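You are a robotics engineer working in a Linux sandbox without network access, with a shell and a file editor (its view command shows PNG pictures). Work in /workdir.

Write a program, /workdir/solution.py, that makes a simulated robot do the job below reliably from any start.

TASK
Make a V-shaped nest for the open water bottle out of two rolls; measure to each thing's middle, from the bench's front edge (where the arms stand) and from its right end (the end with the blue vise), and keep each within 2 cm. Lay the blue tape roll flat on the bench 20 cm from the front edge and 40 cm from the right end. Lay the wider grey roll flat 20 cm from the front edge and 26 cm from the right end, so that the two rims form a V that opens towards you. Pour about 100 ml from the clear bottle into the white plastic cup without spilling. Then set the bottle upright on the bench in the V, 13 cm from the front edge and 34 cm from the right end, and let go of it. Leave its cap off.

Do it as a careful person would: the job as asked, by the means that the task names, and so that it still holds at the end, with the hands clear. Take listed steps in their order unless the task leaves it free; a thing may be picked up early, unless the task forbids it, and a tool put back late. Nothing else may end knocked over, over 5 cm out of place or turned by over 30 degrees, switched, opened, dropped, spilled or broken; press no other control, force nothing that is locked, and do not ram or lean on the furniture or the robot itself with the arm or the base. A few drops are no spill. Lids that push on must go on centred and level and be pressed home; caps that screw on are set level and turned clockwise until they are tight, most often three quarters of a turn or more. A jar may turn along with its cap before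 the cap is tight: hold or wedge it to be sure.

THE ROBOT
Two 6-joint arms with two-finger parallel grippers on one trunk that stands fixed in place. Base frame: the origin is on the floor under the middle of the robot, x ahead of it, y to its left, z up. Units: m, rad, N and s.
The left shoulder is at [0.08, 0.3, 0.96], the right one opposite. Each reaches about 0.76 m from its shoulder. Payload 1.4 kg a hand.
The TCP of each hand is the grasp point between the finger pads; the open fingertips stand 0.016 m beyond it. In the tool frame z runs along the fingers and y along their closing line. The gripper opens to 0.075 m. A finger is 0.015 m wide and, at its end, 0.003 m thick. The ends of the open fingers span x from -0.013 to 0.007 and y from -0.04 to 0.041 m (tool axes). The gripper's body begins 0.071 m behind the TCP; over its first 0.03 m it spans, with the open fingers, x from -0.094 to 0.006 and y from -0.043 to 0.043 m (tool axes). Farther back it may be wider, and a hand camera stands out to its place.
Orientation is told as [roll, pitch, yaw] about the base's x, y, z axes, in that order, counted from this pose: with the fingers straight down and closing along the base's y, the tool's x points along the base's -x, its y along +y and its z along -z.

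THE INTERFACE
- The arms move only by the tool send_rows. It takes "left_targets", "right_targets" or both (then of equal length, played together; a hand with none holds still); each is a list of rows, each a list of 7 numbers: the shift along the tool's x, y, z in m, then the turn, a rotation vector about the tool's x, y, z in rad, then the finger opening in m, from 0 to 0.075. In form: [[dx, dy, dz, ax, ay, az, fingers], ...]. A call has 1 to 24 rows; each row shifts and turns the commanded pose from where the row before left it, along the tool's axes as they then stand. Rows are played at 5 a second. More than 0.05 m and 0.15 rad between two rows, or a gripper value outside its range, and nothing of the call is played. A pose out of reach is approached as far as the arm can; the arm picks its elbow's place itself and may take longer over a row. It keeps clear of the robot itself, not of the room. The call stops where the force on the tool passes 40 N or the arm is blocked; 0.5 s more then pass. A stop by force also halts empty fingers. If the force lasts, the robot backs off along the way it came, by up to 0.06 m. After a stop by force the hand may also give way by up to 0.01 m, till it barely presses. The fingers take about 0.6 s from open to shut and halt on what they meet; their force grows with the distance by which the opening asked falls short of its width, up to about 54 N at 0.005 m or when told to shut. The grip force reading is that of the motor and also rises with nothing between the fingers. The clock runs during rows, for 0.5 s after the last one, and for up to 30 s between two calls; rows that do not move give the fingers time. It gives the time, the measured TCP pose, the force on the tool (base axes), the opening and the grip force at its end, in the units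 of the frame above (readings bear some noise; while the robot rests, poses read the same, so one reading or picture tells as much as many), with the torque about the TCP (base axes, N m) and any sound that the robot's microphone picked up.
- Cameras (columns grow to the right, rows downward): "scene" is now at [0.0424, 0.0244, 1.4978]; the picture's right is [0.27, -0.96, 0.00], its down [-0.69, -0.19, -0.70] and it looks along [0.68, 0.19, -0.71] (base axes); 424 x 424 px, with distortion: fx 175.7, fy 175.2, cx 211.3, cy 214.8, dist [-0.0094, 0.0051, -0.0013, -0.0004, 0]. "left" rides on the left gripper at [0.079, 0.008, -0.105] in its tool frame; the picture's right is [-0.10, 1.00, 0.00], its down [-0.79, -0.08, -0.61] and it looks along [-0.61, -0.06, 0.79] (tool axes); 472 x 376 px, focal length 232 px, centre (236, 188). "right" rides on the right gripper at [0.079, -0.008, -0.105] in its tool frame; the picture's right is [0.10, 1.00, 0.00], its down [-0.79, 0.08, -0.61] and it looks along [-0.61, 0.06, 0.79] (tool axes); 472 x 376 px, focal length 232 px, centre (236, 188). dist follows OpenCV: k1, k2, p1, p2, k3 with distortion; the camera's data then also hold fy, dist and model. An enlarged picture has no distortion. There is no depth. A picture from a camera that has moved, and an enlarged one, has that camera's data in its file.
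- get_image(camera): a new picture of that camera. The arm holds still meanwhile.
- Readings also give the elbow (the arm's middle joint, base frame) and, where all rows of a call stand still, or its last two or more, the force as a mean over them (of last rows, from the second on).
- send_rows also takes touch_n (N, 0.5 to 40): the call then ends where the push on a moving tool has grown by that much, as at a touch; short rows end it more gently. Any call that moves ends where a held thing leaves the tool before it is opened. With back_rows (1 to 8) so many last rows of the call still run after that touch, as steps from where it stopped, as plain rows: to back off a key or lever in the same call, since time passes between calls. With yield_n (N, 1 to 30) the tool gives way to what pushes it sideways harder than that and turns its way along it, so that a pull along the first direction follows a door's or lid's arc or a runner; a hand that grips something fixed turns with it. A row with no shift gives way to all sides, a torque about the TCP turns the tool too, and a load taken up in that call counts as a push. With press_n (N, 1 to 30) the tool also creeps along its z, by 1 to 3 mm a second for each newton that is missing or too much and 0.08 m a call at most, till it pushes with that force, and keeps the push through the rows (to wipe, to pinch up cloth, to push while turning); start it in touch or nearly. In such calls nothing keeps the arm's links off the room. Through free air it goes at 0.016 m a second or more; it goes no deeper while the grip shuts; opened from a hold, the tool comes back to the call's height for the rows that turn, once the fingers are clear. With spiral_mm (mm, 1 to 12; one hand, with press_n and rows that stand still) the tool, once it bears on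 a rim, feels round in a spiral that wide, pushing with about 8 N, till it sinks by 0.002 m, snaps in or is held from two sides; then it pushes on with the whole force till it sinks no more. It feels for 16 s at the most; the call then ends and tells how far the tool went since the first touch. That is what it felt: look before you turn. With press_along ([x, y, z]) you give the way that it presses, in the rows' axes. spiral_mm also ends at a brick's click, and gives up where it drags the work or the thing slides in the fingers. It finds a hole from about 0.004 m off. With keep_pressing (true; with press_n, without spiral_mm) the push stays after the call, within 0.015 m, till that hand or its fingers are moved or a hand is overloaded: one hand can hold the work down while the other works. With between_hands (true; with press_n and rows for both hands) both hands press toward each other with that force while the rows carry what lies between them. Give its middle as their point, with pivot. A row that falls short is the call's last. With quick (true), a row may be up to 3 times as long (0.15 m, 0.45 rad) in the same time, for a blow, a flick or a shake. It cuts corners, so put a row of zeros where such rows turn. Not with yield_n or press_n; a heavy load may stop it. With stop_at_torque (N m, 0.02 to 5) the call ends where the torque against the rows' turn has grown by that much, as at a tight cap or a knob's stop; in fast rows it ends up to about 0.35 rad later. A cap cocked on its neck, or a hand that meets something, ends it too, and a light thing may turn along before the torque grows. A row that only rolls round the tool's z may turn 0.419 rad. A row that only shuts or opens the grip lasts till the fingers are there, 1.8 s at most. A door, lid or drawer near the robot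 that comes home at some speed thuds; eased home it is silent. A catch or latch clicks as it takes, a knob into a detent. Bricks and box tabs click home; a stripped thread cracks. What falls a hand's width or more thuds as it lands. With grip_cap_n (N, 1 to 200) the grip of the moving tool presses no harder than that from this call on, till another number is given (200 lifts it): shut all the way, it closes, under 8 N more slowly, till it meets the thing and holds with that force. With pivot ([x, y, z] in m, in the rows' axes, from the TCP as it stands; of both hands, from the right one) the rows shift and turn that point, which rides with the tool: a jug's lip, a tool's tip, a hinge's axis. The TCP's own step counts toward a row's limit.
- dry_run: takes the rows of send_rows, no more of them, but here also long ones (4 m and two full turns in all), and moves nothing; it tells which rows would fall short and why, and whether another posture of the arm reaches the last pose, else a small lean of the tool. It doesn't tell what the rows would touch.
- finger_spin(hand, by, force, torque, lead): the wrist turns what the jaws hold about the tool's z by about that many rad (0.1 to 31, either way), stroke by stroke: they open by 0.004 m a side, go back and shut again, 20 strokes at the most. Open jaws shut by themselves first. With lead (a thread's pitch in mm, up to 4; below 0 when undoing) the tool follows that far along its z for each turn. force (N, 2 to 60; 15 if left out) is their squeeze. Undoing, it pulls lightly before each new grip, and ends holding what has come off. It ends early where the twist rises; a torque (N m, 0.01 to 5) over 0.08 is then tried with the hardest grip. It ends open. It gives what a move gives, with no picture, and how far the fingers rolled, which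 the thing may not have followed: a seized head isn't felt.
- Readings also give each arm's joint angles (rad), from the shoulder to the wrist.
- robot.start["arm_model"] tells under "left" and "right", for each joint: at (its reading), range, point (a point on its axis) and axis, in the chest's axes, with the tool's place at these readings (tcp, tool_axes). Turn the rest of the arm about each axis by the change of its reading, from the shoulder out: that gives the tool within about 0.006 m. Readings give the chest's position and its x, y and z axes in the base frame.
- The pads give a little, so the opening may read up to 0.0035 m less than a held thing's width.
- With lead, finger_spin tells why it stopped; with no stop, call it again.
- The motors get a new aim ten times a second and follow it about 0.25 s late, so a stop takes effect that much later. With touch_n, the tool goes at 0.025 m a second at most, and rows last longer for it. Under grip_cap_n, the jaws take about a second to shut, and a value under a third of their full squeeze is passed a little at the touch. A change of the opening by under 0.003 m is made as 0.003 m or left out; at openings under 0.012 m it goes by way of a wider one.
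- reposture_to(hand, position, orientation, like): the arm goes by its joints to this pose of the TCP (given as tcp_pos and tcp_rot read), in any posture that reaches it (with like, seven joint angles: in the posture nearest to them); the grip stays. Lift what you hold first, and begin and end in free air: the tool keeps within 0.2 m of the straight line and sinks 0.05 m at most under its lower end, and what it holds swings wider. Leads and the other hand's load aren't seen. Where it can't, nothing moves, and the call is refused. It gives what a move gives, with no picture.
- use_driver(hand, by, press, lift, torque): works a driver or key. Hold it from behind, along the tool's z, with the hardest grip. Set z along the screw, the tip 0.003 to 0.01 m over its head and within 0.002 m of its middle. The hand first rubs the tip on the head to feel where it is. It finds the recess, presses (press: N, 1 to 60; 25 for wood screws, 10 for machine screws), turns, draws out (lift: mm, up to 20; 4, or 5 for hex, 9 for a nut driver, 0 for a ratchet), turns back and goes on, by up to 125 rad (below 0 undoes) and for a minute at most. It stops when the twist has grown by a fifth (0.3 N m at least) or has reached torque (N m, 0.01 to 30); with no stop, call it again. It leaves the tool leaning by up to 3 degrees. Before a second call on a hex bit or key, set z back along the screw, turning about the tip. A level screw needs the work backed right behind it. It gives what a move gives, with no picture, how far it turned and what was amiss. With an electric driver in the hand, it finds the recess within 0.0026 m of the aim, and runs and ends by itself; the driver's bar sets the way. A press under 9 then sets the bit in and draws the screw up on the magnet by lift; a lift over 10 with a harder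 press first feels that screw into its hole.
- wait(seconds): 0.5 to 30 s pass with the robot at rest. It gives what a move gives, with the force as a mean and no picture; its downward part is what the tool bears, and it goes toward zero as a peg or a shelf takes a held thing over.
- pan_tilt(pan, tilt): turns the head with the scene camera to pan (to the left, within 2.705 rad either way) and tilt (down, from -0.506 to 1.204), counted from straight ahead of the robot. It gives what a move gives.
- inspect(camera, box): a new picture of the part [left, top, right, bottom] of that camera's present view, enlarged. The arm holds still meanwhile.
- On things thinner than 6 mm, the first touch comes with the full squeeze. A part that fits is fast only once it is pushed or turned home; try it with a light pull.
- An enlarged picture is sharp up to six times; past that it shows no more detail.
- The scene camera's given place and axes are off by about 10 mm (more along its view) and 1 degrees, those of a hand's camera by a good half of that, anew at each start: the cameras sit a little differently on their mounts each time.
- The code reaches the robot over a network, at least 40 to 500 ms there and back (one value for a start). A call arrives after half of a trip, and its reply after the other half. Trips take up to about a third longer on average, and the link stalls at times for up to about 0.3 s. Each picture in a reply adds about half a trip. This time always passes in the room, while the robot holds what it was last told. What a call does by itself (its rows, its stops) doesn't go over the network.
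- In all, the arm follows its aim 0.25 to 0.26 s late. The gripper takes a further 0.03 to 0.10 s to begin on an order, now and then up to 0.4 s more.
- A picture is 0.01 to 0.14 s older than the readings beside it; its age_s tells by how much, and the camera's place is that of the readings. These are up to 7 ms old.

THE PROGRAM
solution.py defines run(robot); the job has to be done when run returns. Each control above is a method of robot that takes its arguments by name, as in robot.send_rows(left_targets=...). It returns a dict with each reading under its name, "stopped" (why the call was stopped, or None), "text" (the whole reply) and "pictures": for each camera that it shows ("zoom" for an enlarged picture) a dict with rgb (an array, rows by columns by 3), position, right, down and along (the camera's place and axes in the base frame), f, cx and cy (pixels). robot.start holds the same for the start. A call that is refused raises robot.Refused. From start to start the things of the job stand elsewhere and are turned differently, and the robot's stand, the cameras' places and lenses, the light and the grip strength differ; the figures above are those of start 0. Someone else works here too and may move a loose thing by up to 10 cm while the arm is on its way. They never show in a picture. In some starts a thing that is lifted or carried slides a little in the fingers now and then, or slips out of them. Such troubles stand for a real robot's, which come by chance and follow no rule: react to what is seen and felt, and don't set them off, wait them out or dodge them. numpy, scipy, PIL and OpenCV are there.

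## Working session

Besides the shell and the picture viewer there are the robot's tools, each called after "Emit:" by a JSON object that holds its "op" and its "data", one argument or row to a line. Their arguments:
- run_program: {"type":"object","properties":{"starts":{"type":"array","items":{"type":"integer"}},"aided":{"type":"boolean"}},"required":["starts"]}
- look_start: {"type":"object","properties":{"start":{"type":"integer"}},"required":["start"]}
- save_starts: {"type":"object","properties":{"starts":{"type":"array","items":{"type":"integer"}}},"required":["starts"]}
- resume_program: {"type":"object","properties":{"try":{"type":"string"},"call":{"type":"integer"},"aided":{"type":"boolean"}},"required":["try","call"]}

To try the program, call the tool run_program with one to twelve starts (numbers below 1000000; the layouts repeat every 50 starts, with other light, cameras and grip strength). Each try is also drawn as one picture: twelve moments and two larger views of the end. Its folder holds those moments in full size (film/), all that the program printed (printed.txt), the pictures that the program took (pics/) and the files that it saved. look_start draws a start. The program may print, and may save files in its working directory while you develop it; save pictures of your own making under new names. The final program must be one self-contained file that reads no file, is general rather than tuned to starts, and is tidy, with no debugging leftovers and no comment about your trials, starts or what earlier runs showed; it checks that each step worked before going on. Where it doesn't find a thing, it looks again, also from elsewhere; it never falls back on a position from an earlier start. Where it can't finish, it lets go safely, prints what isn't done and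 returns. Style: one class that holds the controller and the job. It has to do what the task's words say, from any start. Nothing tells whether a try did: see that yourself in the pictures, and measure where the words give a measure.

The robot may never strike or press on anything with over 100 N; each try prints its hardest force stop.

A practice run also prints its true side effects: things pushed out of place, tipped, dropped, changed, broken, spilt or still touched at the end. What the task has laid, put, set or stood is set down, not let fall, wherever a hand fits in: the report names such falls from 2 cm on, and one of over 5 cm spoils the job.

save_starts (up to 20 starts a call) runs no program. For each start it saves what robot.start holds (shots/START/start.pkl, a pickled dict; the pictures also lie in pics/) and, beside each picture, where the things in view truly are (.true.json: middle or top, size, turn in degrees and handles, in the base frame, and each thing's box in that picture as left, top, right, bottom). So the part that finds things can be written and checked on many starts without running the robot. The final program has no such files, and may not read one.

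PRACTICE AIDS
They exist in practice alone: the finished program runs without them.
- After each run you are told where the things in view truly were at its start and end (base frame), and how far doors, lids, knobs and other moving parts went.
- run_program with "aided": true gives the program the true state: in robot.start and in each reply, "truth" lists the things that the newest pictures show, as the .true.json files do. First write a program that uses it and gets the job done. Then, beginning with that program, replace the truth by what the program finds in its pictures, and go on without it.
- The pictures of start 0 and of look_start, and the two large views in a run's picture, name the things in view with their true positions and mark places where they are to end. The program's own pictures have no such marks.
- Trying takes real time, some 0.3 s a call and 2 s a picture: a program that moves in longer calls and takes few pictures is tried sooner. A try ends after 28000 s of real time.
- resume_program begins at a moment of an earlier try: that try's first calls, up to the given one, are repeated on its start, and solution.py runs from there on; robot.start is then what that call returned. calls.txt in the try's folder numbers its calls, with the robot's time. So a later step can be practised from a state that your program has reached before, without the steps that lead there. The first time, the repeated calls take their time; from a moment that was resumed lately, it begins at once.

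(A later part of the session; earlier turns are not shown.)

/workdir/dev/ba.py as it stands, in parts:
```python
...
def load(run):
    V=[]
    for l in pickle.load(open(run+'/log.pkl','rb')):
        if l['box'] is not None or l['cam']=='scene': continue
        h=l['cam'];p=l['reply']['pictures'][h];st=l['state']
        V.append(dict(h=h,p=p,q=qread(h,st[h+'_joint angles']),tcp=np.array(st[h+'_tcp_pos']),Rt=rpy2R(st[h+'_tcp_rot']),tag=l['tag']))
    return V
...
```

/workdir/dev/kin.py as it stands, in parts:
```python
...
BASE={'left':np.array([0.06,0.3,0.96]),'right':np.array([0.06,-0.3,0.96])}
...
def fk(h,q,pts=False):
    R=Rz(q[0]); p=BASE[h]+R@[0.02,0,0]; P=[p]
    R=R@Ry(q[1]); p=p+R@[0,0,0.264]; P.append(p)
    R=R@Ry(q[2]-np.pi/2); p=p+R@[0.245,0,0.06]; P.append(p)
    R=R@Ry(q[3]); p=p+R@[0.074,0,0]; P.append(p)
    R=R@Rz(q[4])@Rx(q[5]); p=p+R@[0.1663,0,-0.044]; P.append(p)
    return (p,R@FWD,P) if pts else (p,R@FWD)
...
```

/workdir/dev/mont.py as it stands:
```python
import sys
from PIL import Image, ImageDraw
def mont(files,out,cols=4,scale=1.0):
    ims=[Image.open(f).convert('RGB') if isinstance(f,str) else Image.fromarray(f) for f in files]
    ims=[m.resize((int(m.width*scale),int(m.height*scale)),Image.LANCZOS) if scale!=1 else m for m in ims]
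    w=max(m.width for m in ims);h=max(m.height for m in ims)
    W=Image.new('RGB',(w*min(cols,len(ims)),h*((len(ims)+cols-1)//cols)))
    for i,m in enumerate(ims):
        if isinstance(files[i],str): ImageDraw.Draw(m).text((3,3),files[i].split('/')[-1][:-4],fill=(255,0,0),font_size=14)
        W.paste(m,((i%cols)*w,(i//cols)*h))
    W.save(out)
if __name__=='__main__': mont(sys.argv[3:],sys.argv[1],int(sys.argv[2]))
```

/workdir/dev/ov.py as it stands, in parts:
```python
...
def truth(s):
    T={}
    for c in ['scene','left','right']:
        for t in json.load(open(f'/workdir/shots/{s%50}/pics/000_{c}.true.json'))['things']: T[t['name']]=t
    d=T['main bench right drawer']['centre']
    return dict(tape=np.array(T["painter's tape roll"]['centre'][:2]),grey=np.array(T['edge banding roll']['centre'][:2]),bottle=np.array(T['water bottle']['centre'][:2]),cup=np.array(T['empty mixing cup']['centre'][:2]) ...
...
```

```bash
cd /workdir; cut -c1-220 runs/009_start25/printed.txt | head -60; python3 -c "
import sys; sys.path.insert(0,'dev')
from ov import *
L=pickle.load(open('runs/009_start25/log.pkl','rb'))
for pre,f in [('cup','a'),('s','b')]:
  out=[]
  for l in L:
    p=list(l['reply']['pictures'].values())[0]
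    if l['tag'].startswith(pre): out.append(np.ascontiguousarray(p['rgb']))
  mont(out[:12],'pics/%s.png'%f,4)
"
```

```text
119.2  l err [2.5 0.9 4.4] dq [ 0.28 -0.28 -0.72  0.82  0.12 -0.23] cmd-m [-0.28  0.28  0.72 -0.82 -0.12  0.23] move [-37.7   8.1  37.8 -85.6   0.1  -0.4] load 0 F [2.3, 0.2, 1.5]
120.7  l err [-2.   3.4 -1.8] dq [ 0.14 -0.52  0.51  0.63  0.19 -0.26] cmd-m [-0.14  0.52 -0.51 -0.63 -0.19  0.26] move [ 0.  11.2 -6.6 -4.6  0.   0. ] load 0 F [-3.6, 3.1, 0.9]
122.8  l err [0.1 2.  3.5] dq [ 0.17 -0.61  0.52 -0.5   0.1  -0.28] cmd-m [-0.17  0.61 -0.52  0.5  -0.1   0.28] move [  0.   11.9 -15.9   4.    0.    0. ] load 0 F [-3.9, 3.1, 0.0]
123.9 trim l err [0.  1.7 0.2] dq [ 0.16 -0.21  0.38 -0.3  -0.03 -0.07] cmd-m [-0.3   0.7  -0.8   0.7  -0.05  0.29] move [-0.1  0.5 -0.4  0.4 -0.1  0.2] load 0 F [-2.0, 3.1, 0.4]
125.0 trim l err [ 0.3  0.6 -0.1] dq [ 0.08 -0.01  0.11 -0.18 -0.01 -0.08] cmd-m [-0.35  0.66 -0.84  0.82 -0.05  0.36] move [-0.1  0.2 -0.3  0.2  0.   0.1] load 0 F [-2.3, 2.3, 0.0]
127.1  l err [ 0.6 -3.7  0.4] dq [-0.09  0.47 -0.65  0.05 -0.5  -0.3 ] cmd-m [-0.17  0.19 -0.07  0.6   0.44  0.58] move [ 0.  -0.6  0.8 -0.3  0.   0. ] load 0 F [-0.8, 1.7, -0.2]
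128.6 lift l err [ 1.5 -3.5 -7.9] dq [-0.03  1.54 -0.57 -0.47 -0.45 -0.32] cmd-m [-0.24 -1.62 -0.76 -1.3   0.4   0.6 ] move [ 0.  -1.9 -1.6 -0.2  0.   0. ] load 2 F [0.4, 0.0, -5.3]
130.1 lift l err [ 1.5 -3.8 -7.5] dq [-0.07  1.53 -0.55 -0.59 -0.41 -0.3 ] cmd-m [-0.2  -1.98 -1.09 -2.39  0.35  0.58] move [ 0.  -0.4 -0.3 -1.2  0.   0. ] load 3 F [2.1, -1.0, -5.5]
131.4 lift l err [ 1.7 -2.8 -6.8] dq [ 0.03  1.36 -0.61 -0.25 -0.44 -0.24] cmd-m [-0.3  -2.18 -1.34 -3.93  0.39  0.52] move [ 0.  -0.4 -0.3 -1.2  0.   0. ] load 4 F [-0.1, -0.7, -8.6]
132.7 lift l err [ 1.4 -3.3 -6.8] dq [-0.04  1.37 -0.74 -0.02 -0.42 -0.19] cmd-m [-0.23 -2.37 -1.36 -4.77  0.36  0.47] move [ 0.  -0.2 -0.2 -0.6  0.   0. ] load 4.5 F [2.2, -1.2, -5.9]
134.0  l err [ 0.6 -0.5 -8.5] dq [ 0.1   1.11 -0.07 -0.25 -0.24 -0.32] cmd-m [-0.1  -2.77 -1.31 -5.18  0.24  0.32] move [ 0.3 -1.2  0.2  0.4  0.1 -0.3] load 4.5 F [4.9, -3.5, -6.6]
136.4  l err [-0.2 -0.7 -8.6] dq [-0.07  1.14 -0.49  0.94 -0.04 -0.03] cmd-m [ 0.07 -2.56 -0.87 -6.38  0.04  0.03] move [ 12.1 -14.5  18.4  -3.7  -0.    0. ] load 4.5 F [3.7, -2.6, -4.9]
139.3  l err [-0.3 -0.6 -5.9] dq [-0.18  0.79  0.01  0.1   0.21  0.14] cmd-m [ 0.18 -2.07 -1.37 -5.53 -0.21 -0.14] move [25.7 -9.9  9.9  0.1  0.  -0. ] load 4.5 F [4.2, -0.7, -5.6]
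142.6  l err [-3.8 -1.9 -0.3] dq [-0.24 -0.78  1.08  0.08  0.39 -0.28] cmd-m [ 0.24 -1.26 -2.55 -5.51 -0.42  0.28] move [  1.8  47.  -67.   19.2  -1.6   0.6] load 4.5 F [-15.4, -1.3, -5.9]
143.8 trim l err [-1.8 -1.6 -1.6] dq [-0.02 -0.22  0.42  0.18 -0.4  -0.24] cmd-m [ 0.21 -1.19 -2.75 -5.68  0.05  0.47] move [ 0.2  0.6 -0.9 -0.1 -0.3  0.2] load 4.5 F [-6.4, -0.9, -4.4]
144.9 trim l err [-0.5 -1.2 -1. ] dq [ 0.01  0.02 -0.04  0.29 -0.41 -0.14] cmd-m [ 0.2  -1.26 -2.63 -5.93  0.38  0.56] move [ 0.   0.2 -0.3 -0.1  0.3  0.2] load 4.5 F [-8.2, -0.3, -4.9]
look (np.float64(0.7746522850638895), array([ 0.7063,  0.4118,  0.6067,  0.8923,  0.1119, -1.9099]), array([ 0.4771, -0.0832,  1.378 ])) 50.77351816869925
155.6  r err [ 1.9 -5.4 -1.1] dq [-0.39 -0.76  1.34 -0.42 -0.57  0.11] cmd-m [ 0.39  0.76 -1.34  0.42  0.57 -0.11] move [  40.3   33.4  -64.8   -9.3    5.8 -109. ] load 4.5 F [2.6, 2.3, 2.7]
[([0.708, 0.315, 0.989], 1), ([0.707, 0.172, 0.903], 0)]
159.9 th30 l err [2.7 4.  6.6] dq [ 0.41  0.07 -1.3   0.76 -0.22  0.11] cmd-m [-0.21 -1.3  -1.35 -6.33  0.68  0.87] move [-5.5  1.1  2.  -5.2 15.6 27.3] load 4.5 F [0.9, 1.3, -2.1]
162.4 trim l err [ 1.3  2.  -0.3] dq [ 0.17  0.33 -0.46  0.07  0.01  0.14] cmd-m [-0.3  -1.62 -1.15 -6.26  0.63  0.75] move [-0.3 -0.1  1.  -0.6  0.2 -0.1] load 4.5 F [0.5, -0.1, -2.9]
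164.9 th55 l err [ 0.5  1.6 -0.3] dq [ 0.23  0.02 -0.14  0.25 -0.35 -0.28] cmd-m [-0.36 -1.29 -1.42 -6.28  1.07  1.54] move [ -3.5   3.2   2.9 -11.3  10.   24.7] load 4.5 F [-2.5, 0.5, -3.2]
167.4 trim l err [0.3 0.3 0.1] dq [ 0.06  0.01 -0.16  0.31 -0.17  0.14] cmd-m [-0.37 -1.29 -1.29 -6.54  1.17  1.34] move [-0.2 -0.   0.1 -0.2  0.3  0.2] load 4.5 F [1.1, 2.1, -3.5]
[([0.71, 0.297, 0.98], 57), ([0.707, 0.172, 0.903], 0)]
170.0 th65 l err [ 1.  -0.2  1.7] dq [-0.08  0.18 -0.69  0.47  0.38  0.05] cmd-m [-0.23 -1.46 -0.74 -6.64  0.53  1.53] move [-0.9  1.9  1.1 -6.1  2.7 10.6] load 4.5 F [0.3, 1.2, -2.6]
172.5 trim l err [-1.5  0.  -4.3] dq [-0.03  0.09  0.62 -0.36  0.04  0.01] cmd-m [-0.22 -1.52 -1.49 -6.18  0.57  1.53] move [ 0.1 -0.1  0.6 -0.4 -0.3 -0. ] load 4.5 F [0.7, 0.2, -3.1]
[([0.709, 0.294, 0.972], 67), ([0.707, 0.172, 0.903], 0)]
174.8 th72 l err [-0.4  0.3  6.3] dq [ 0.05 -0.6   0.29 -0.64 -0.08 -0.46] cmd-m [-0.29 -0.77 -1.12 -5.76  0.58  2.03] move [-0.5  1.6  0.7 -4.5  1.3  7.6] load 4.4 F [-1.7, 1.6, -1.9]
177.3 trim l err [0.  0.3 6.2] dq [ 0.04 -0.41  0.24 -1.1  -0.04 -0.37] cmd-m [-0.32 -0.49 -1.3  -4.79  0.6   2.31] move [-0.   0.5 -0.2  0.5  0.1  0.4] load 4.4 F [-5.2, 1.6, -2.6]
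[([0.71, 0.293, 0.98], 73), ([0.708, 0.173, 0.903], 0)]
179.9 th76 l err [ 1.1 -0.9 13.2] dq [ 0.02 -0.77  0.03 -1.59 -0.4  -0.6 ] cmd-m [-0.31 -0.08 -1.05 -4.17  0.89  2.53] move [-0.2  1.   0.4 -2.6  0.6  4.4] load 4.3 F [-2.5, 1.5, -0.6]
182.4 trim l err [ 0.4 -0.7 13.2] dq [-0.12 -0.53 -0.08 -2.02  0.36 -0.2 ] cmd-m [-0.18  0.3  -0.96 -2.47  0.45  2.62] move [-0.   0.6 -0.   1.3  0.3  0.5] load 4.3 F [-4.9, 0.2, 0.7]
[([0.711, 0.292, 0.987], 77), ([0.709, 0.173, 0.903], 0)]
184.8 th79 l err [ 1.  -0.9 18.3] dq [-0.06 -0.86 -0.22 -2.17 -0.   -0.29] cmd-m [-0.24  0.72 -0.75 -2.08  0.75  2.67] move [-0.1  0.9  0.3 -1.9  0.3  3.3] load 4.1 F [-4.9, 1.2, 1.3]
187.3 trim l err [ 1.1 -0.7 18.1] dq [-0.08 -0.61 -0.32 -2.65  0.2  -0.02] cmd-m [-0.17  1.16 -0.48  0.13  0.55  2.63] move [0.  0.7 0.2 1.7 0.  0.2] load 4.1 F [-4.6, 1.0, 1.7]
[([0.712, 0.291, 0.991], 80), ([0.71, 0.174, 0.903], 1)]
189.7 th81 l err [ 1.4 -0.8 20.8] dq [-0.04 -0.84 -0.43 -2.57 -0.02 -0.4 ] cmd-m [-0.21  1.43 -0.33  0.17  0.73  2.99] move [-0.1  0.6  0.2 -1.3  0.2  2.2] load 4.0 F [-6.0, 1.1, 2.2]
192.1 trim l err [ 2.  -0.6 20.2] dq [-0.04 -0.6  -0.72 -2.52  0.09 -0.28] cmd-m [-0.18  1.86  0.3   2.18  0.63  3.19] move [0.  0.7 0.3 2.1 0.  0.3] load 4.0 F [-6.9, 1.4, 3.2]
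[([0.712, 0.29, 0.994], 82), ([0.711, 0.175, 0.903], 1)]
194.5 th81 l err [ 2.4 -0.7 20.1] dq [-0.02 -0.5  -0.78 -2.69 -0.02 -0.33] cmd-m [-0.2   1.81  0.39  2.46  0.74  3.22] move [ 0.   0.   0.   0.1 -0.  -0. ] load 3.9 F [-7.3, 1.8, 4.1]
197.0 trim l err [ 1.8 -0.6 19.5] dq [-0.04 -0.55 -0.62 -2.67  0.09 -0.28] cmd-m [-0.16  2.26  0.85  4.59  0.64  3.43] move [0.  0.4 0.6 2.2 0.  0.3] load 3.9 F [-3.1, 1.7, 4.4]
[([0.712, 0.29, 0.993], 82), ([0.711, 0.174, 0.903], 1)]
199.4 th83 l err [ 2.2 -0.8 22.3] dq [-0.03 -0.83 -0.85 -2.16 -0.05 -0.44] cmd-m [-0.18  2.62  1.15  4.32  0.75  3.54] move [-0.1  0.6  0.2 -1.2  0.1  2.2] load 3.7 F [-3.6, -0.1, 5.3]
201.9 trim l err [ 1.5 -1.3 21.7] dq [-0.1  -0.81 -0.59 -2.57  0.04 -0.37] cmd-m [-0.09  3.27  1.57  6.45  0.7   3.82] move [0.  0.7 0.7 1.7 0.  0.3] load 3.7 F [-0.8, -0.4, 6.9]
[([0.712, 0.289, 0.996], 84), ([0.711, 0.175, 0.903], 1)]
204.3 th83 l err [ 1.5 -1.1 21.7] dq [-0.08 -0.82 -0.58 -2.58  0.01 -0.37] cmd-m [-0.11  3.32  1.59  6.57  0.72  3.8 ] move [ 0.   0.   0.   0.1 -0.  -0. ] load 3.6 F [-1.6, 0.1, 7.3]
206.8 trim l err [ 1.7 -1.1 20.9] dq [-0.09 -0.7  -0.73 -2.42  0.13 -0.37] cmd-m [-0.03  3.85  2.2   8.48  0.59  4.1 ] move [ 0.1  0.7  0.5  2.1 -0.   0.3] load 3.6 F [-2.6, 0.6, 8.2]
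[([0.712, 0.289, 0.996], 84), ([0.711, 0.175, 0.903], 1)]
210.6 th55 l err [ -6.6   7.2 -28.3] dq [0.12 1.86 0.24 2.4  1.74 1.79] cmd-m [-0.25  1.29  1.17  3.57 -0.7   1.77] move [  1.9  -6.4  -2.6  18.4  -5.3 -30.6] load 3.6 F [1.0, 0.4, 3.7]
213.1 trim l err [ -5.9   5.3 -31.3] dq [ 0.27  1.83  0.35  2.6   0.64 -0.14] cmd-m [-0.49 -0.17  0.87  1.45 -0.99  2.28] move [-0.1 -1.5 -0.2 -1.9 -1.4 -1.4] load 3.6 F [2.5, 0.5, 0.0]
[([0.706, 0.303, 0.951], 58), ([0.711, 0.174, 0.903], 0)]
218.7 th0 l err [ -3.4   9.4 -24.6] dq [0.37 1.62 0.76 0.23 1.15 2.53] cmd-m [-0.59  0.02  0.41  3.65 -1.96 -1.14] move [  9.   -4.3  -4.8  16.5 -25.5 -51.9] load 3.6 F [0.4, 0.8, 0.1]
221.2 trim l err [ -5.5   2.5 -23.9] dq [ 0.3   1.31  0.39  1.78 -0.24  0.04] cmd-m [-0.82 -0.97  0.17  1.91 -1.49 -0.68] move [-0.3 -1.3 -0.6 -0.2 -0.9 -2. ] load 3.6 F [3.2, 1.4, -2.3]
[([0.705, 0.322, 0.968], 5), ([0.711, 0.174, 0.903], 0)]
clock: 221.2
left_tcp_pos: [0.7063, 0.3185, 0.9461]
left_tcp_rot: [-0.007, -1.161, 0.009]
left_force: [3.2, 1.4, -2.3]
left_mean force: [2.89, 1.2, -2.22]
left_ft_torque: [0.16, -0.21, 0.05]
```

View /workdir/pics/a.png

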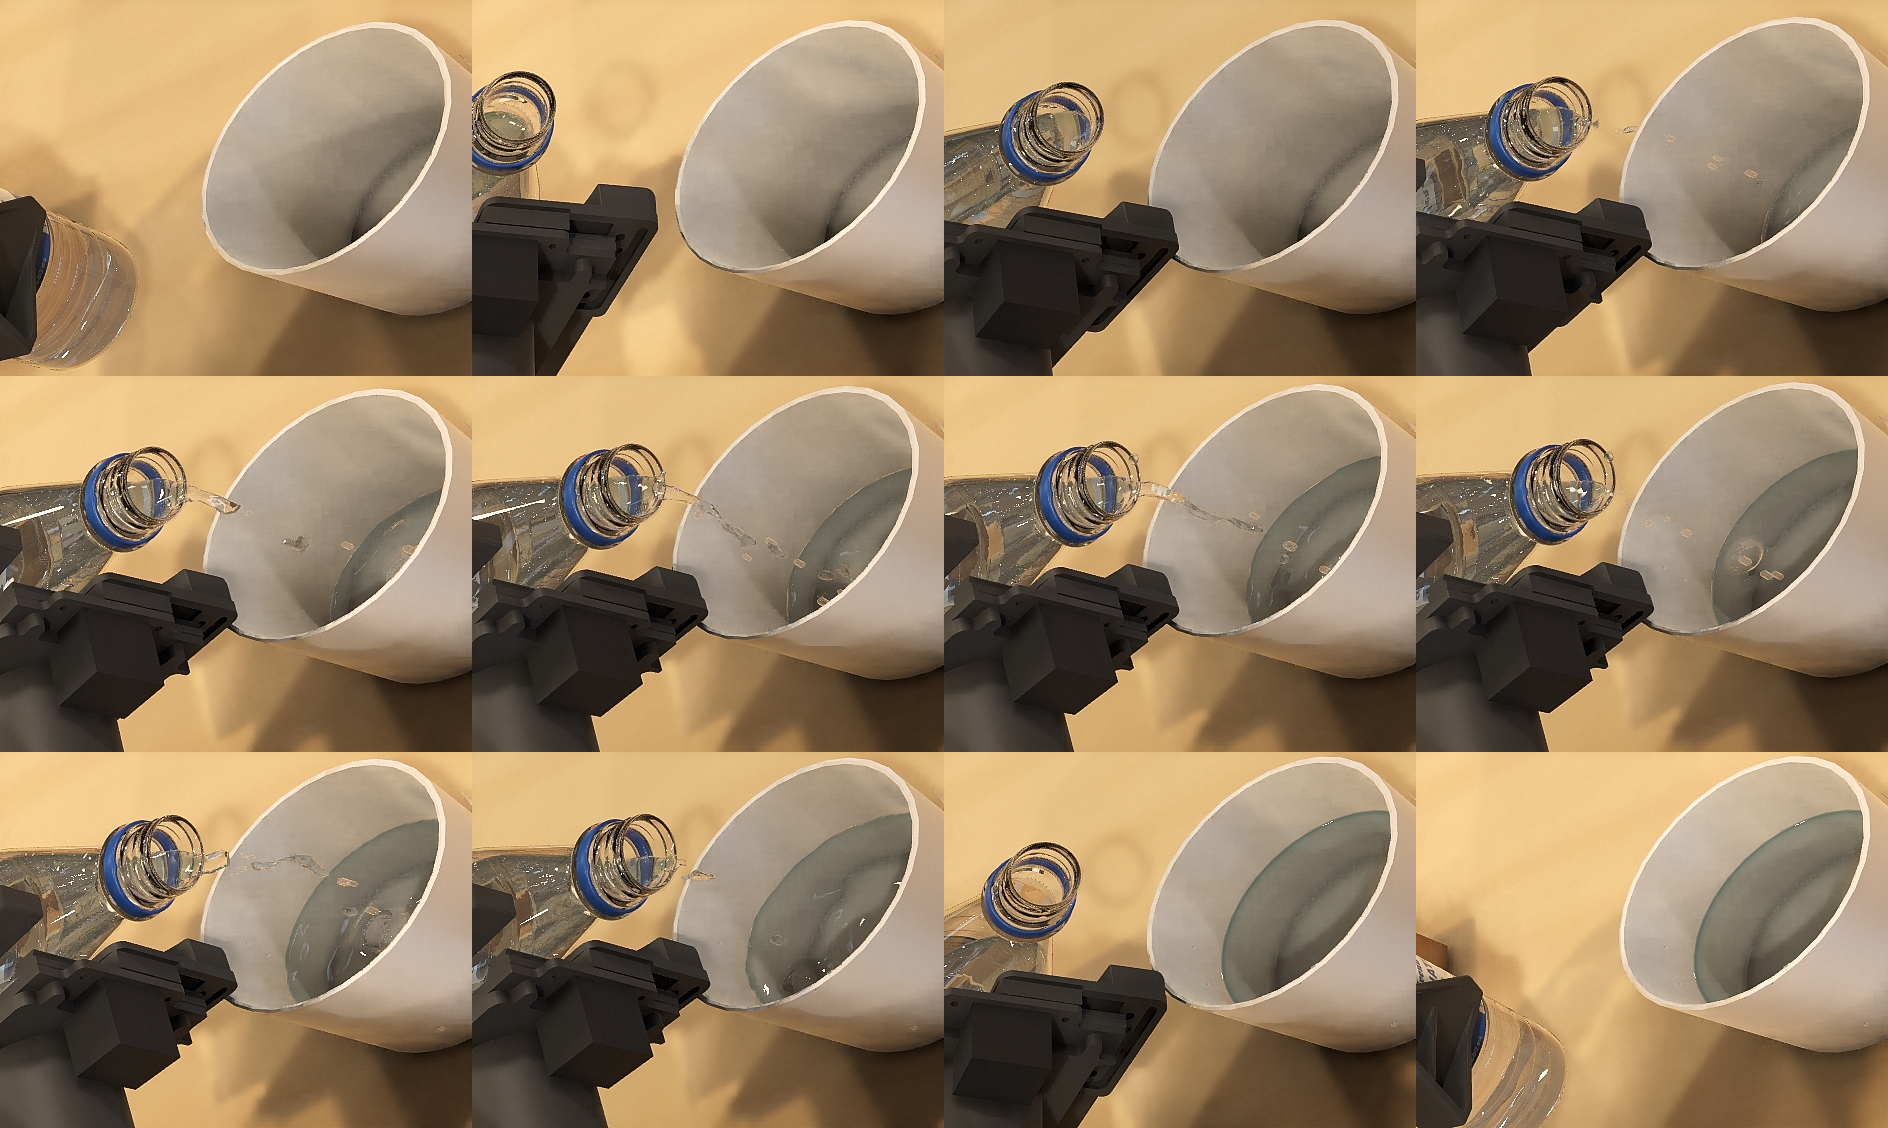

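View /workdir/pics/b.png

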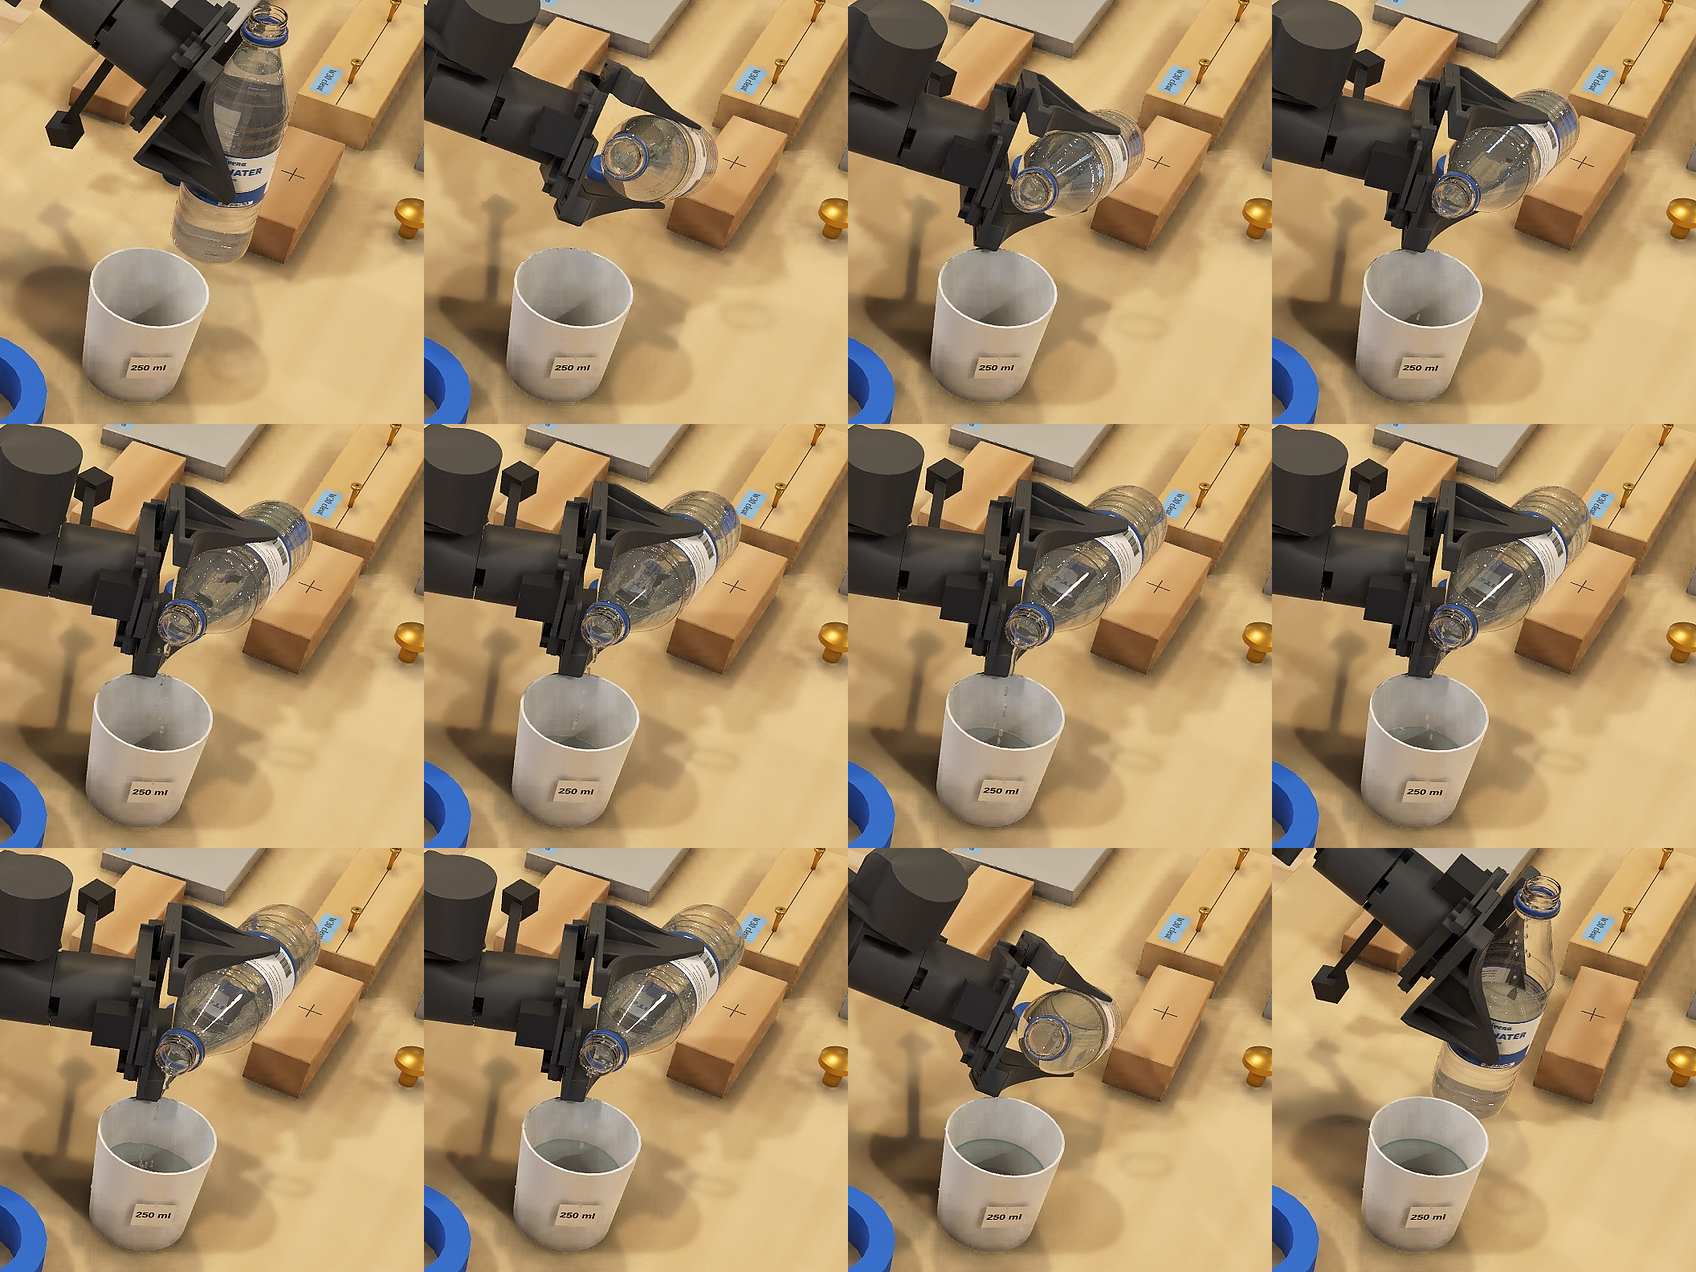

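```bash
cd /workdir
cat > dev/vp.py <<'E'
from ov import *
np.set_printoptions(precision=3,suppress=True,linewidth=180)
for s in range(50):
    T=truth(s); c=T['corner']; print(s,c,*[(k[0],(T[k]-c).round(3).tolist(),round(float(np.hypot(*(T[k]-BASE['right' if k=='grey' else 'left'][:2]))),2)) for k in('bottle','cup','tape','grey')])
rng=np.random.default_rng(0)
X=np.array([[u,v,.86] for u in np.arange(.37,.82,.055) for v in np.arange(-.4,.45,.07)])
for h,sg in(('right',1),('left',-1)):
    res=[]
    for q in rng.uniform([-.3,-.9,.1,.0,-1.4,-2],[1.0,.8,1.6,1.5,1.4,2],(40000,6)):
        q=q*[sg,1,1,1,1,1]; p,R=fk(h,q); o=p+R@[0.079,-0.008*sg,-0.105]
        if min(p[2],o[2])<1.15 and max(p[0],o[0])>.31 or min(p[2],o[2])<1.0 or sg*p[1]>-.08: continue
        d=X-o; c=(d@R)@np.array([[.1*sg,1,0],[-.79,.08*sg,-.61],[-.61,.06*sg,.79]]).T
        u,v=236+232*c[:,0]/c[:,2],188+232*c[:,1]/c[:,2]
        ok=(c[:,2]>.1)&(abs(u-236)<225)&(v>10)&(v<290)&(v<150+1.35*np.maximum(abs(u-236)-25,0))
        res.append((ok.mean(),np.degrees(np.arcsin(-d[:,2]/np.linalg.norm(d,axis=1))).mean(),q,o,p))
    for lo,hi in[(-2,-1.3),(-1.3,-.5),(-.5,.5),(.5,1.3),(1.3,2)]:
        r=sorted([a for a in res if lo<a[2][5]<hi],key=lambda a:-a[0]-a[1]/60)
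        for a in r[:3]: print(h,round(a[0],2),round(a[1]),*a[2:])
E
python3 dev/vp.py
```

```text
0 [ 0.422 -0.3  ] ('b', [0.095, 0.418], 0.49) ('c', [0.222, 0.415], 0.61) ('t', [0.191, 0.61], 0.55) ('g', [0.155, 0.164], 0.54)
1 [ 0.422 -0.35 ] ('b', [0.061, 0.581], 0.43) ('c', [0.213, 0.497], 0.6) ('t', [0.19, 0.651], 0.55) ('g', [0.151, 0.128], 0.52)
2 [ 0.372 -0.4  ] ('b', [0.059, 0.606], 0.38) ('c', [0.192, 0.493], 0.54) ('t', [0.198, 0.62], 0.52) ('g', [0.176, 0.121], 0.49)
3 [ 0.372 -0.35 ] ('b', [0.058, 0.395], 0.45) ('c', [0.219, 0.4], 0.59) ('t', [0.198, 0.62], 0.51) ('g', [0.167, 0.131], 0.49)
4 [ 0.472 -0.35 ] ('b', [0.056, 0.585], 0.47) ('c', [0.215, 0.439], 0.66) ('t', [0.198, 0.62], 0.61) ('g', [0.149, 0.097], 0.56)
5 [ 0.372 -0.35 ] ('b', [0.089, 0.461], 0.44) ('c', [0.227, 0.461], 0.57) ('t', [0.198, 0.62], 0.51) ('g', [0.176, 0.101], 0.49)
6 [ 0.422 -0.4  ] ('b', [0.087, 0.567], 0.47) ('c', [0.202, 0.449], 0.62) ('t', [0.198, 0.62], 0.57) ('g', [0.162, 0.209], 0.54)
7 [ 0.422 -0.4  ] ('b', [0.098, 0.5], 0.5) ('c', [0.227, 0.425], 0.65) ('t', [0.198, 0.62], 0.57) ('g', [0.178, 0.14], 0.54)
8 [ 0.422 -0.4  ] ('b', [0.051, 0.446], 0.48) ('c', [0.24, 0.502], 0.63) ('t', [0.192, 0.628], 0.56) ('g', [0.163, 0.174], 0.53)
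9 [ 0.472 -0.35 ] ('b', [0.062, 0.584], 0.48) ('c', [0.103, 0.46], 0.55) ('t', [0.198, 0.62], 0.61) ('g', [0.15, 0.139], 0.57)
10 [ 0.372 -0.35 ] ('b', [0.057, 0.473], 0.41) ('c', [0.158, 0.508], 0.49) ('t', [0.204, 0.654], 0.52) ('g', [0.158, 0.1], 0.47)
11 [ 0.422 -0.4  ] ('b', [0.036, 0.418], 0.49) ('c', [0.199, 0.434], 0.62) ('t', [0.186, 0.565], 0.56) ('g', [0.158, 0.1], 0.52)
12 [ 0.472 -0.35 ] ('b', [0.07, 0.392], 0.55) ('c', [0.247, 0.473], 0.68) ('t', [0.198, 0.62], 0.61) ('g', [0.158, 0.144], 0.58)
13 [ 0.372 -0.35 ] ('b', [0.127, 0.52], 0.46) ('c', [0.228, 0.433], 0.58) ('t', [0.193, 0.644], 0.51) ('g', [0.177, 0.143], 0.5)
14 [ 0.422 -0.4  ] ('b', [0.062, 0.545], 0.45) ('c', [0.246, 0.459], 0.65) ('t', [0.198, 0.62], 0.57) ('g', [0.175, 0.146], 0.54)
15 [ 0.372 -0.3  ] ('b', [0.057, 0.409], 0.42) ('c', [0.231, 0.453], 0.56) ('t', [0.198, 0.62], 0.51) ('g', [0.16, 0.189], 0.51)
16 [ 0.372 -0.3  ] ('b', [0.042, 0.532], 0.36) ('c', [0.203, 0.481], 0.53) ('t', [0.198, 0.62], 0.51) ('g', [0.171, 0.154], 0.51)
17 [ 0.472 -0.35 ] ('b', [0.042, 0.598], 0.46) ('c', [0.21, 0.47], 0.65) ('t', [0.189, 0.615], 0.6) ('g', [0.156, 0.143], 0.58)
18 [ 0.372 -0.4  ] ('b', [0.033, 0.43], 0.44) ('c', [0.247, 0.499], 0.59) ('t', [0.211, 0.632], 0.53) ('g', [0.172, 0.199], 0.49)
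19 [ 0.372 -0.35 ] ('b', [0.081, 0.491], 0.42) ('c', [0.233, 0.439], 0.58) ('t', [0.198, 0.62], 0.51) ('g', [0.141, 0.119], 0.46)
20 [ 0.422 -0.4  ] ('b', [0.042, 0.497], 0.45) ('c', [0.209, 0.45], 0.62) ('t', [0.198, 0.62], 0.57) ('g', [0.162, 0.134], 0.53)
21 [ 0.422 -0.3  ] ('b', [0.12, 0.529], 0.49) ('c', [0.224, 0.469], 0.6) ('t', [0.216, 0.668], 0.58) ('g', [0.176, 0.132], 0.55)
22 [ 0.422 -0.3  ] ('b', [0.034, 0.497], 0.41) ('c', [0.204, 0.471], 0.58) ('t', [0.21, 0.628], 0.57) ('g', [0.161, 0.192], 0.56)
23 [ 0.372 -0.35 ] ('b', [0.076, 0.403], 0.46) ('c', [0.245, 0.43], 0.6) ('t', [0.181, 0.653], 0.49) ('g', [0.159, 0.159], 0.48)
24 [ 0.472 -0.35 ] ('b', [0.073, 0.407], 0.54) ('c', [0.188, 0.476], 0.62) ('t', [0.198, 0.62], 0.61) ('g', [0.157, 0.167], 0.58)
25 [ 0.422 -0.35 ] ('b', [0.054, 0.397], 0.49) ('c', [0.237, 0.433], 0.64) ('t', [0.215, 0.66], 0.58) ('g', [0.177, 0.144], 0.55)
26 [ 0.422 -0.4  ] ('b', [0.039, 0.612], 0.41) ('c', [0.166, 0.473], 0.57) ('t', [0.181, 0.66], 0.54) ('g', [0.151, 0.097], 0.51)
27 [ 0.372 -0.35 ] ('b', [0.076, 0.598], 0.39) ('c', [0.22, 0.476], 0.56) ('t', [0.198, 0.62], 0.51) ('g', [0.155, 0.183], 0.49)
28 [ 0.372 -0.35 ] ('b', [0.077, 0.498], 0.42) ('c', [0.204, 0.474], 0.55) ('t', [0.197, 0.645], 0.51) ('g', [0.155, 0.123], 0.47)
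29 [ 0.472 -0.35 ] ('b', [0.069, 0.528], 0.5) ('c', [0.172, 0.463], 0.61) ('t', [0.198, 0.62], 0.61) ('g', [0.141, 0.13], 0.56)
30 [ 0.472 -0.35 ] ('b', [0.07, 0.523], 0.5) ('c', [0.239, 0.391], 0.7) ('t', [0.215, 0.539], 0.64) ('g', [0.168, 0.122], 0.58)
31 [ 0.422 -0.35 ] ('b', [0.042, 0.532], 0.42) ('c', [0.245, 0.44], 0.64) ('t', [0.184, 0.633], 0.55) ('g', [0.139, 0.102], 0.5)
32 [ 0.372 -0.35 ] ('b', [0.076, 0.636], 0.39) ('c', [0.188, 0.45], 0.54) ('t', [0.212, 0.63], 0.52) ('g', [0.179, 0.107], 0.49)
33 [ 0.422 -0.4  ] ('b', [0.067, 0.482], 0.48) ('c', [0.233, 0.462], 0.64) ('t', [0.176, 0.618], 0.54) ('g', [0.158, 0.1], 0.52)
34 [ 0.372 -0.4  ] ('b', [0.079, 0.58], 0.41) ('c', [0.098, 0.444], 0.48) ('t', [0.204, 0.639], 0.52) ('g', [0.162, 0.14], 0.48)
35 [ 0.372 -0.4  ] ('b', [0.039, 0.426], 0.45) ('c', [0.211, 0.49], 0.56) ('t', [0.198, 0.62], 0.52) ('g', [0.158, 0.1], 0.47)
36 [ 0.472 -0.35 ] ('b', [0.07, 0.617], 0.48) ('c', [0.241, 0.49], 0.67) ('t', [0.209, 0.62], 0.62) ('g', [0.177, 0.178], 0.6)
37 [ 0.422 -0.4  ] ('b', [0.049, 0.427], 0.49) ('c', [0.212, 0.492], 0.61) ('t', [0.198, 0.62], 0.57) ('g', [0.164, 0.203], 0.54)
38 [ 0.372 -0.35 ] ('b', [0.041, 0.444], 0.41) ('c', [0.244, 0.42], 0.6) ('t', [0.198, 0.62], 0.51) ('g', [0.158, 0.1], 0.47)
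39 [ 0.372 -0.35 ] ('b', [0.073, 0.52], 0.41) ('c', [0.248, 0.409], 0.61) ('t', [0.198, 0.62], 0.51) ('g', [0.149, 0.192], 0.48)
40 [ 0.472 -0.4  ] ('b', [0.066, 0.581], 0.49) ('c', [0.193, 0.485], 0.64) ('t', [0.198, 0.62], 0.62) ('g', [0.157, 0.127], 0.57)
41 [ 0.422 -0.4  ] ('b', [0.09, 0.456], 0.51) ('c', [0.193, 0.488], 0.59) ('t', [0.195, 0.656], 0.56) ('g', [0.171, 0.158], 0.54)
42 [ 0.422 -0.4  ] ('b', [0.028, 0.496], 0.44) ('c', [0.243, 0.464], 0.65) ('t', [0.198, 0.62], 0.57) ('g', [0.176, 0.137], 0.54)
43 [ 0.422 -0.35 ] ('b', [0.062, 0.47], 0.46) ('c', [0.24, 0.458], 0.63) ('t', [0.198, 0.62], 0.56) ('g', [0.151, 0.126], 0.52)
44 [ 0.372 -0.35 ] ('b', [0.061, 0.553], 0.39) ('c', [0.208, 0.474], 0.55) ('t', [0.205, 0.649], 0.52) ('g', [0.171, 0.097], 0.49)
45 [ 0.422 -0.35 ] ('b', [0.054, 0.467], 0.45) ('c', [0.221, 0.441], 0.62) ('t', [0.198, 0.62], 0.56) ('g', [0.14, 0.176], 0.52)
46 [ 0.422 -0.35 ] ('b', [0.069, 0.461], 0.47) ('c', [0.198, 0.45], 0.59) ('t', [0.198, 0.62], 0.56) ('g', [0.177, 0.111], 0.54)
47 [ 0.372 -0.35 ] ('b', [0.07, 0.629], 0.38) ('c', [0.227, 0.479], 0.57) ('t', [0.215, 0.629], 0.53) ('g', [0.175, 0.11], 0.49)
48 [ 0.422 -0.35 ] ('b', [0.072, 0.386], 0.51) ('c', [0.228, 0.47], 0.62) ('t', [0.198, 0.62], 0.56) ('g', [0.149, 0.142], 0.52)
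49 [ 0.472 -0.35 ] ('b', [0.065, 0.635], 0.48) ('c', [0.139, 0.455], 0.58) ('t', [0.198, 0.62], 0.61) ('g', [0.175, 0.135], 0.59)
right 0.85 49 [ 0.955 -0.242  1.442  1.383 -0.7   -1.775] [ 0.29  -0.2    1.341] [ 0.326 -0.167  1.219]
right 0.71 51 [ 0.882 -0.214  1.33   1.343 -0.766 -1.87 ] [ 0.294 -0.213  1.377] [ 0.345 -0.183  1.26 ]
right 0.73 50 [ 0.966 -0.003  1.476  1.283 -0.859 -1.72 ] [ 0.328 -0.133  1.296] [ 0.369 -0.125  1.171]
right 0.79 43 [ 0.921 -0.381  0.95   1.403 -0.748 -1.179] [ 0.176 -0.358  1.392] [ 0.265 -0.266  1.363]
right 0.77 43 [ 0.931 -0.348  0.994  1.376 -0.788 -1.112] [ 0.184 -0.34   1.381] [ 0.277 -0.252  1.351]
right 0.79 41 [ 0.416 -0.225  1.057  1.389 -0.415 -0.832] [ 0.223 -0.351  1.31 ] [ 0.331 -0.286  1.274]
right 0.9 33 [ 0.414 -0.414  1.403  1.483 -0.357 -0.305] [ 0.147 -0.331  1.224] [ 0.265 -0.287  1.184]
right 0.86 33 [ 0.626 -0.328  1.286  1.494  0.015  0.231] [ 0.123 -0.228  1.218] [ 0.231 -0.16   1.187]
right 0.86 33 [ 0.107 -0.26   1.479  1.338  0.485  0.161] [ 0.182 -0.248  1.186] [ 0.295 -0.191  1.15 ]
right 0.77 42 [-0.018 -0.291  1.177  1.485  0.915  1.06 ] [ 0.13  -0.19   1.346] [ 0.244 -0.148  1.295]
right 0.68 48 [0.031 0.103 0.881 1.447 1.016 1.081] [ 0.237 -0.187  1.353] [ 0.341 -0.13   1.297]
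right 0.72 45 [ 0.149 -0.083  0.982  1.416  0.986  1.058] [ 0.165 -0.175  1.358] [ 0.27  -0.107  1.316]
right 0.68 55 [-0.208  0.266  0.485  1.426  1.069  1.841] [ 0.304 -0.237  1.457] [ 0.403 -0.203  1.378]
right 0.79 46 [-0.052 -0.388  0.738  1.481  0.698  1.875] [ 0.065 -0.169  1.472] [ 0.187 -0.167  1.423]
right 0.68 51 [ 0.28  -0.01   0.523  1.399  0.584  1.939] [ 0.172 -0.13   1.481] [ 0.284 -0.104  1.418]
left 0.62 56 [ 0.228  0.189  0.736  1.396 -0.88  -1.93 ] [0.351 0.242 1.426] [0.434 0.228 1.325]
left 0.64 54 [-0.083  0.142  0.578  1.348 -0.79  -1.742] [0.255 0.154 1.442] [0.365 0.125 1.375]
left 0.62 55 [ 0.255  0.093  1.053  1.237 -0.907 -1.988] [0.369 0.257 1.393] [0.443 0.239 1.286]
left 0.85 37 [-0.859 -0.489  1.157  1.428 -0.091 -1.286] [0.025 0.155 1.324] [0.146 0.112 1.294]
left 0.73 44 [-0.344  0.084  0.896  1.457 -0.509 -0.805] [0.213 0.136 1.284] [0.325 0.089 1.234]
left 0.67 46 [ 0.034 -0.104  1.015  1.4   -1.115 -1.167] [0.177 0.2   1.378] [0.285 0.14  1.333]
left 0.85 37 [-0.243 -0.134  1.272  1.454 -0.396 -0.326] [0.185 0.214 1.216] [0.296 0.162 1.168]
left 0.76 38 [-0.508  0.03   1.168  1.321 -0.009 -0.447] [0.229 0.152 1.193] [0.349 0.116 1.151]
left 0.68 42 [-0.774  0.071  1.06   1.357  0.716  0.385] [0.258 0.219 1.247] [0.372 0.165 1.207]
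left 0.89 35 [-0.212 -0.433  1.38   1.383  0.188  0.655] [0.173 0.369 1.242] [0.285 0.31  1.206]
left 0.75 43 [-0.056 -0.061  0.797  1.494  0.086  1.135] [0.262 0.409 1.333] [0.362 0.337 1.286]
left 0.8 39 [ 0.256 -0.021  1.01   1.291 -0.242  1.18 ] [0.309 0.467 1.274] [0.41  0.391 1.236]
left 0.75 53 [-0.751 -0.066  1.294  1.35   0.559  1.86 ] [0.356 0.202 1.331] [0.383 0.168 1.206]
left 0.72 53 [-0.948 -0.04   1.042  1.485  0.661  1.765] [0.306 0.183 1.387] [0.345 0.136 1.27 ]
left 0.63 57 [-0.822  0.196  0.983  1.255  0.742  1.997] [0.386 0.127 1.371] [0.435 0.104 1.251]
```

```bash
cd /workdir; python3 -c "
import pickle,numpy as np
np.set_printoptions(precision=3,suppress=True,linewidth=200)
S=[pickle.load(open(f'shots/{s}/start.pkl','rb')) for s in range(50)]
print(S[0].keys())
print({tuple(np.round(s['chest position'],3)) for s in S})
print({tuple(np.round(s['left_tcp_pos'],2).tolist()) for s in S})
print({tuple(np.round(s['right_tcp_pos'],2).tolist()) for s in S})
print({tuple(np.round(s['left_tcp_rot'],1).tolist()) for s in S})
for k in ('left','right'):
  print({(round(s['pictures'][k]['f']),s['pictures'][k]['cx'],s['pictures'][k]['cy'],s['pictures'][k]['rgb'].shape) for s in S}, {tuple(s['pictures'][k].keys()) for s in S})
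print({k:v for k,v in S[3]['pictures']['left'].items() if k!='rgb'})
"; grep -h -i "short" runs/*/printed.txt | head -5
```

```text
dict_keys(['stopped', 'text', 'clock', 'left_tcp_pos', 'left_tcp_rot', 'left_force', 'left_ft_torque', 'left_gripper_width', 'left_finger_force', 'left_joint angles', 'left_elbow', 'right_tcp_pos', 'right_tcp_rot', 'right_force', 'right_ft_torque', 'right_gripper_width', 'right_finger_force', 'right_joint angles', 'right_elbow', 'chest position', 'chest axes', 'head pan, tilt', 'pictures', 'arm_model'])
{(np.float64(0.0), np.float64(0.0), np.float64(0.96))}
{(0.31, 0.3, 0.88), (0.38, 0.41, 0.89), (0.3, 0.25, 0.89), (0.29, 0.57, 0.89), (0.4, 0.3, 0.88), (0.31, 0.3, 0.89), (0.3, 0.57, 0.89), (0.3, 0.24, 0.89), (0.32, 0.55, 0.89), (0.4, 0.3, 0.89), (0.39, 0.3, 0.89)}
{(0.39, -0.3, 0.89), (0.4, -0.3, 0.88), (0.4, -0.3, 0.89), (0.39, -0.3, 0.88)}
{(-0.0, -0.0, -0.0)}
{(232, 236.0, 188.0, (376, 472, 3))} {('position', 'right', 'down', 'along', 'f', 'cx', 'cy', 'age_s', 'rgb')}
{(232, 236.0, 188.0, (376, 472, 3))} {('position', 'right', 'down', 'along', 'f', 'cx', 'cy', 'age_s', 'rgb')}
{'position': array([0.318, 0.307, 0.989]), 'right': array([0.106, 0.994, 0.007]), 'down': array([ 0.785, -0.088,  0.614]), 'along': array([ 0.611, -0.06 , -0.79 ]), 'f': 232.0, 'cx': 236.0, 'cy': 188.0, 'age_s': 0.019}
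```

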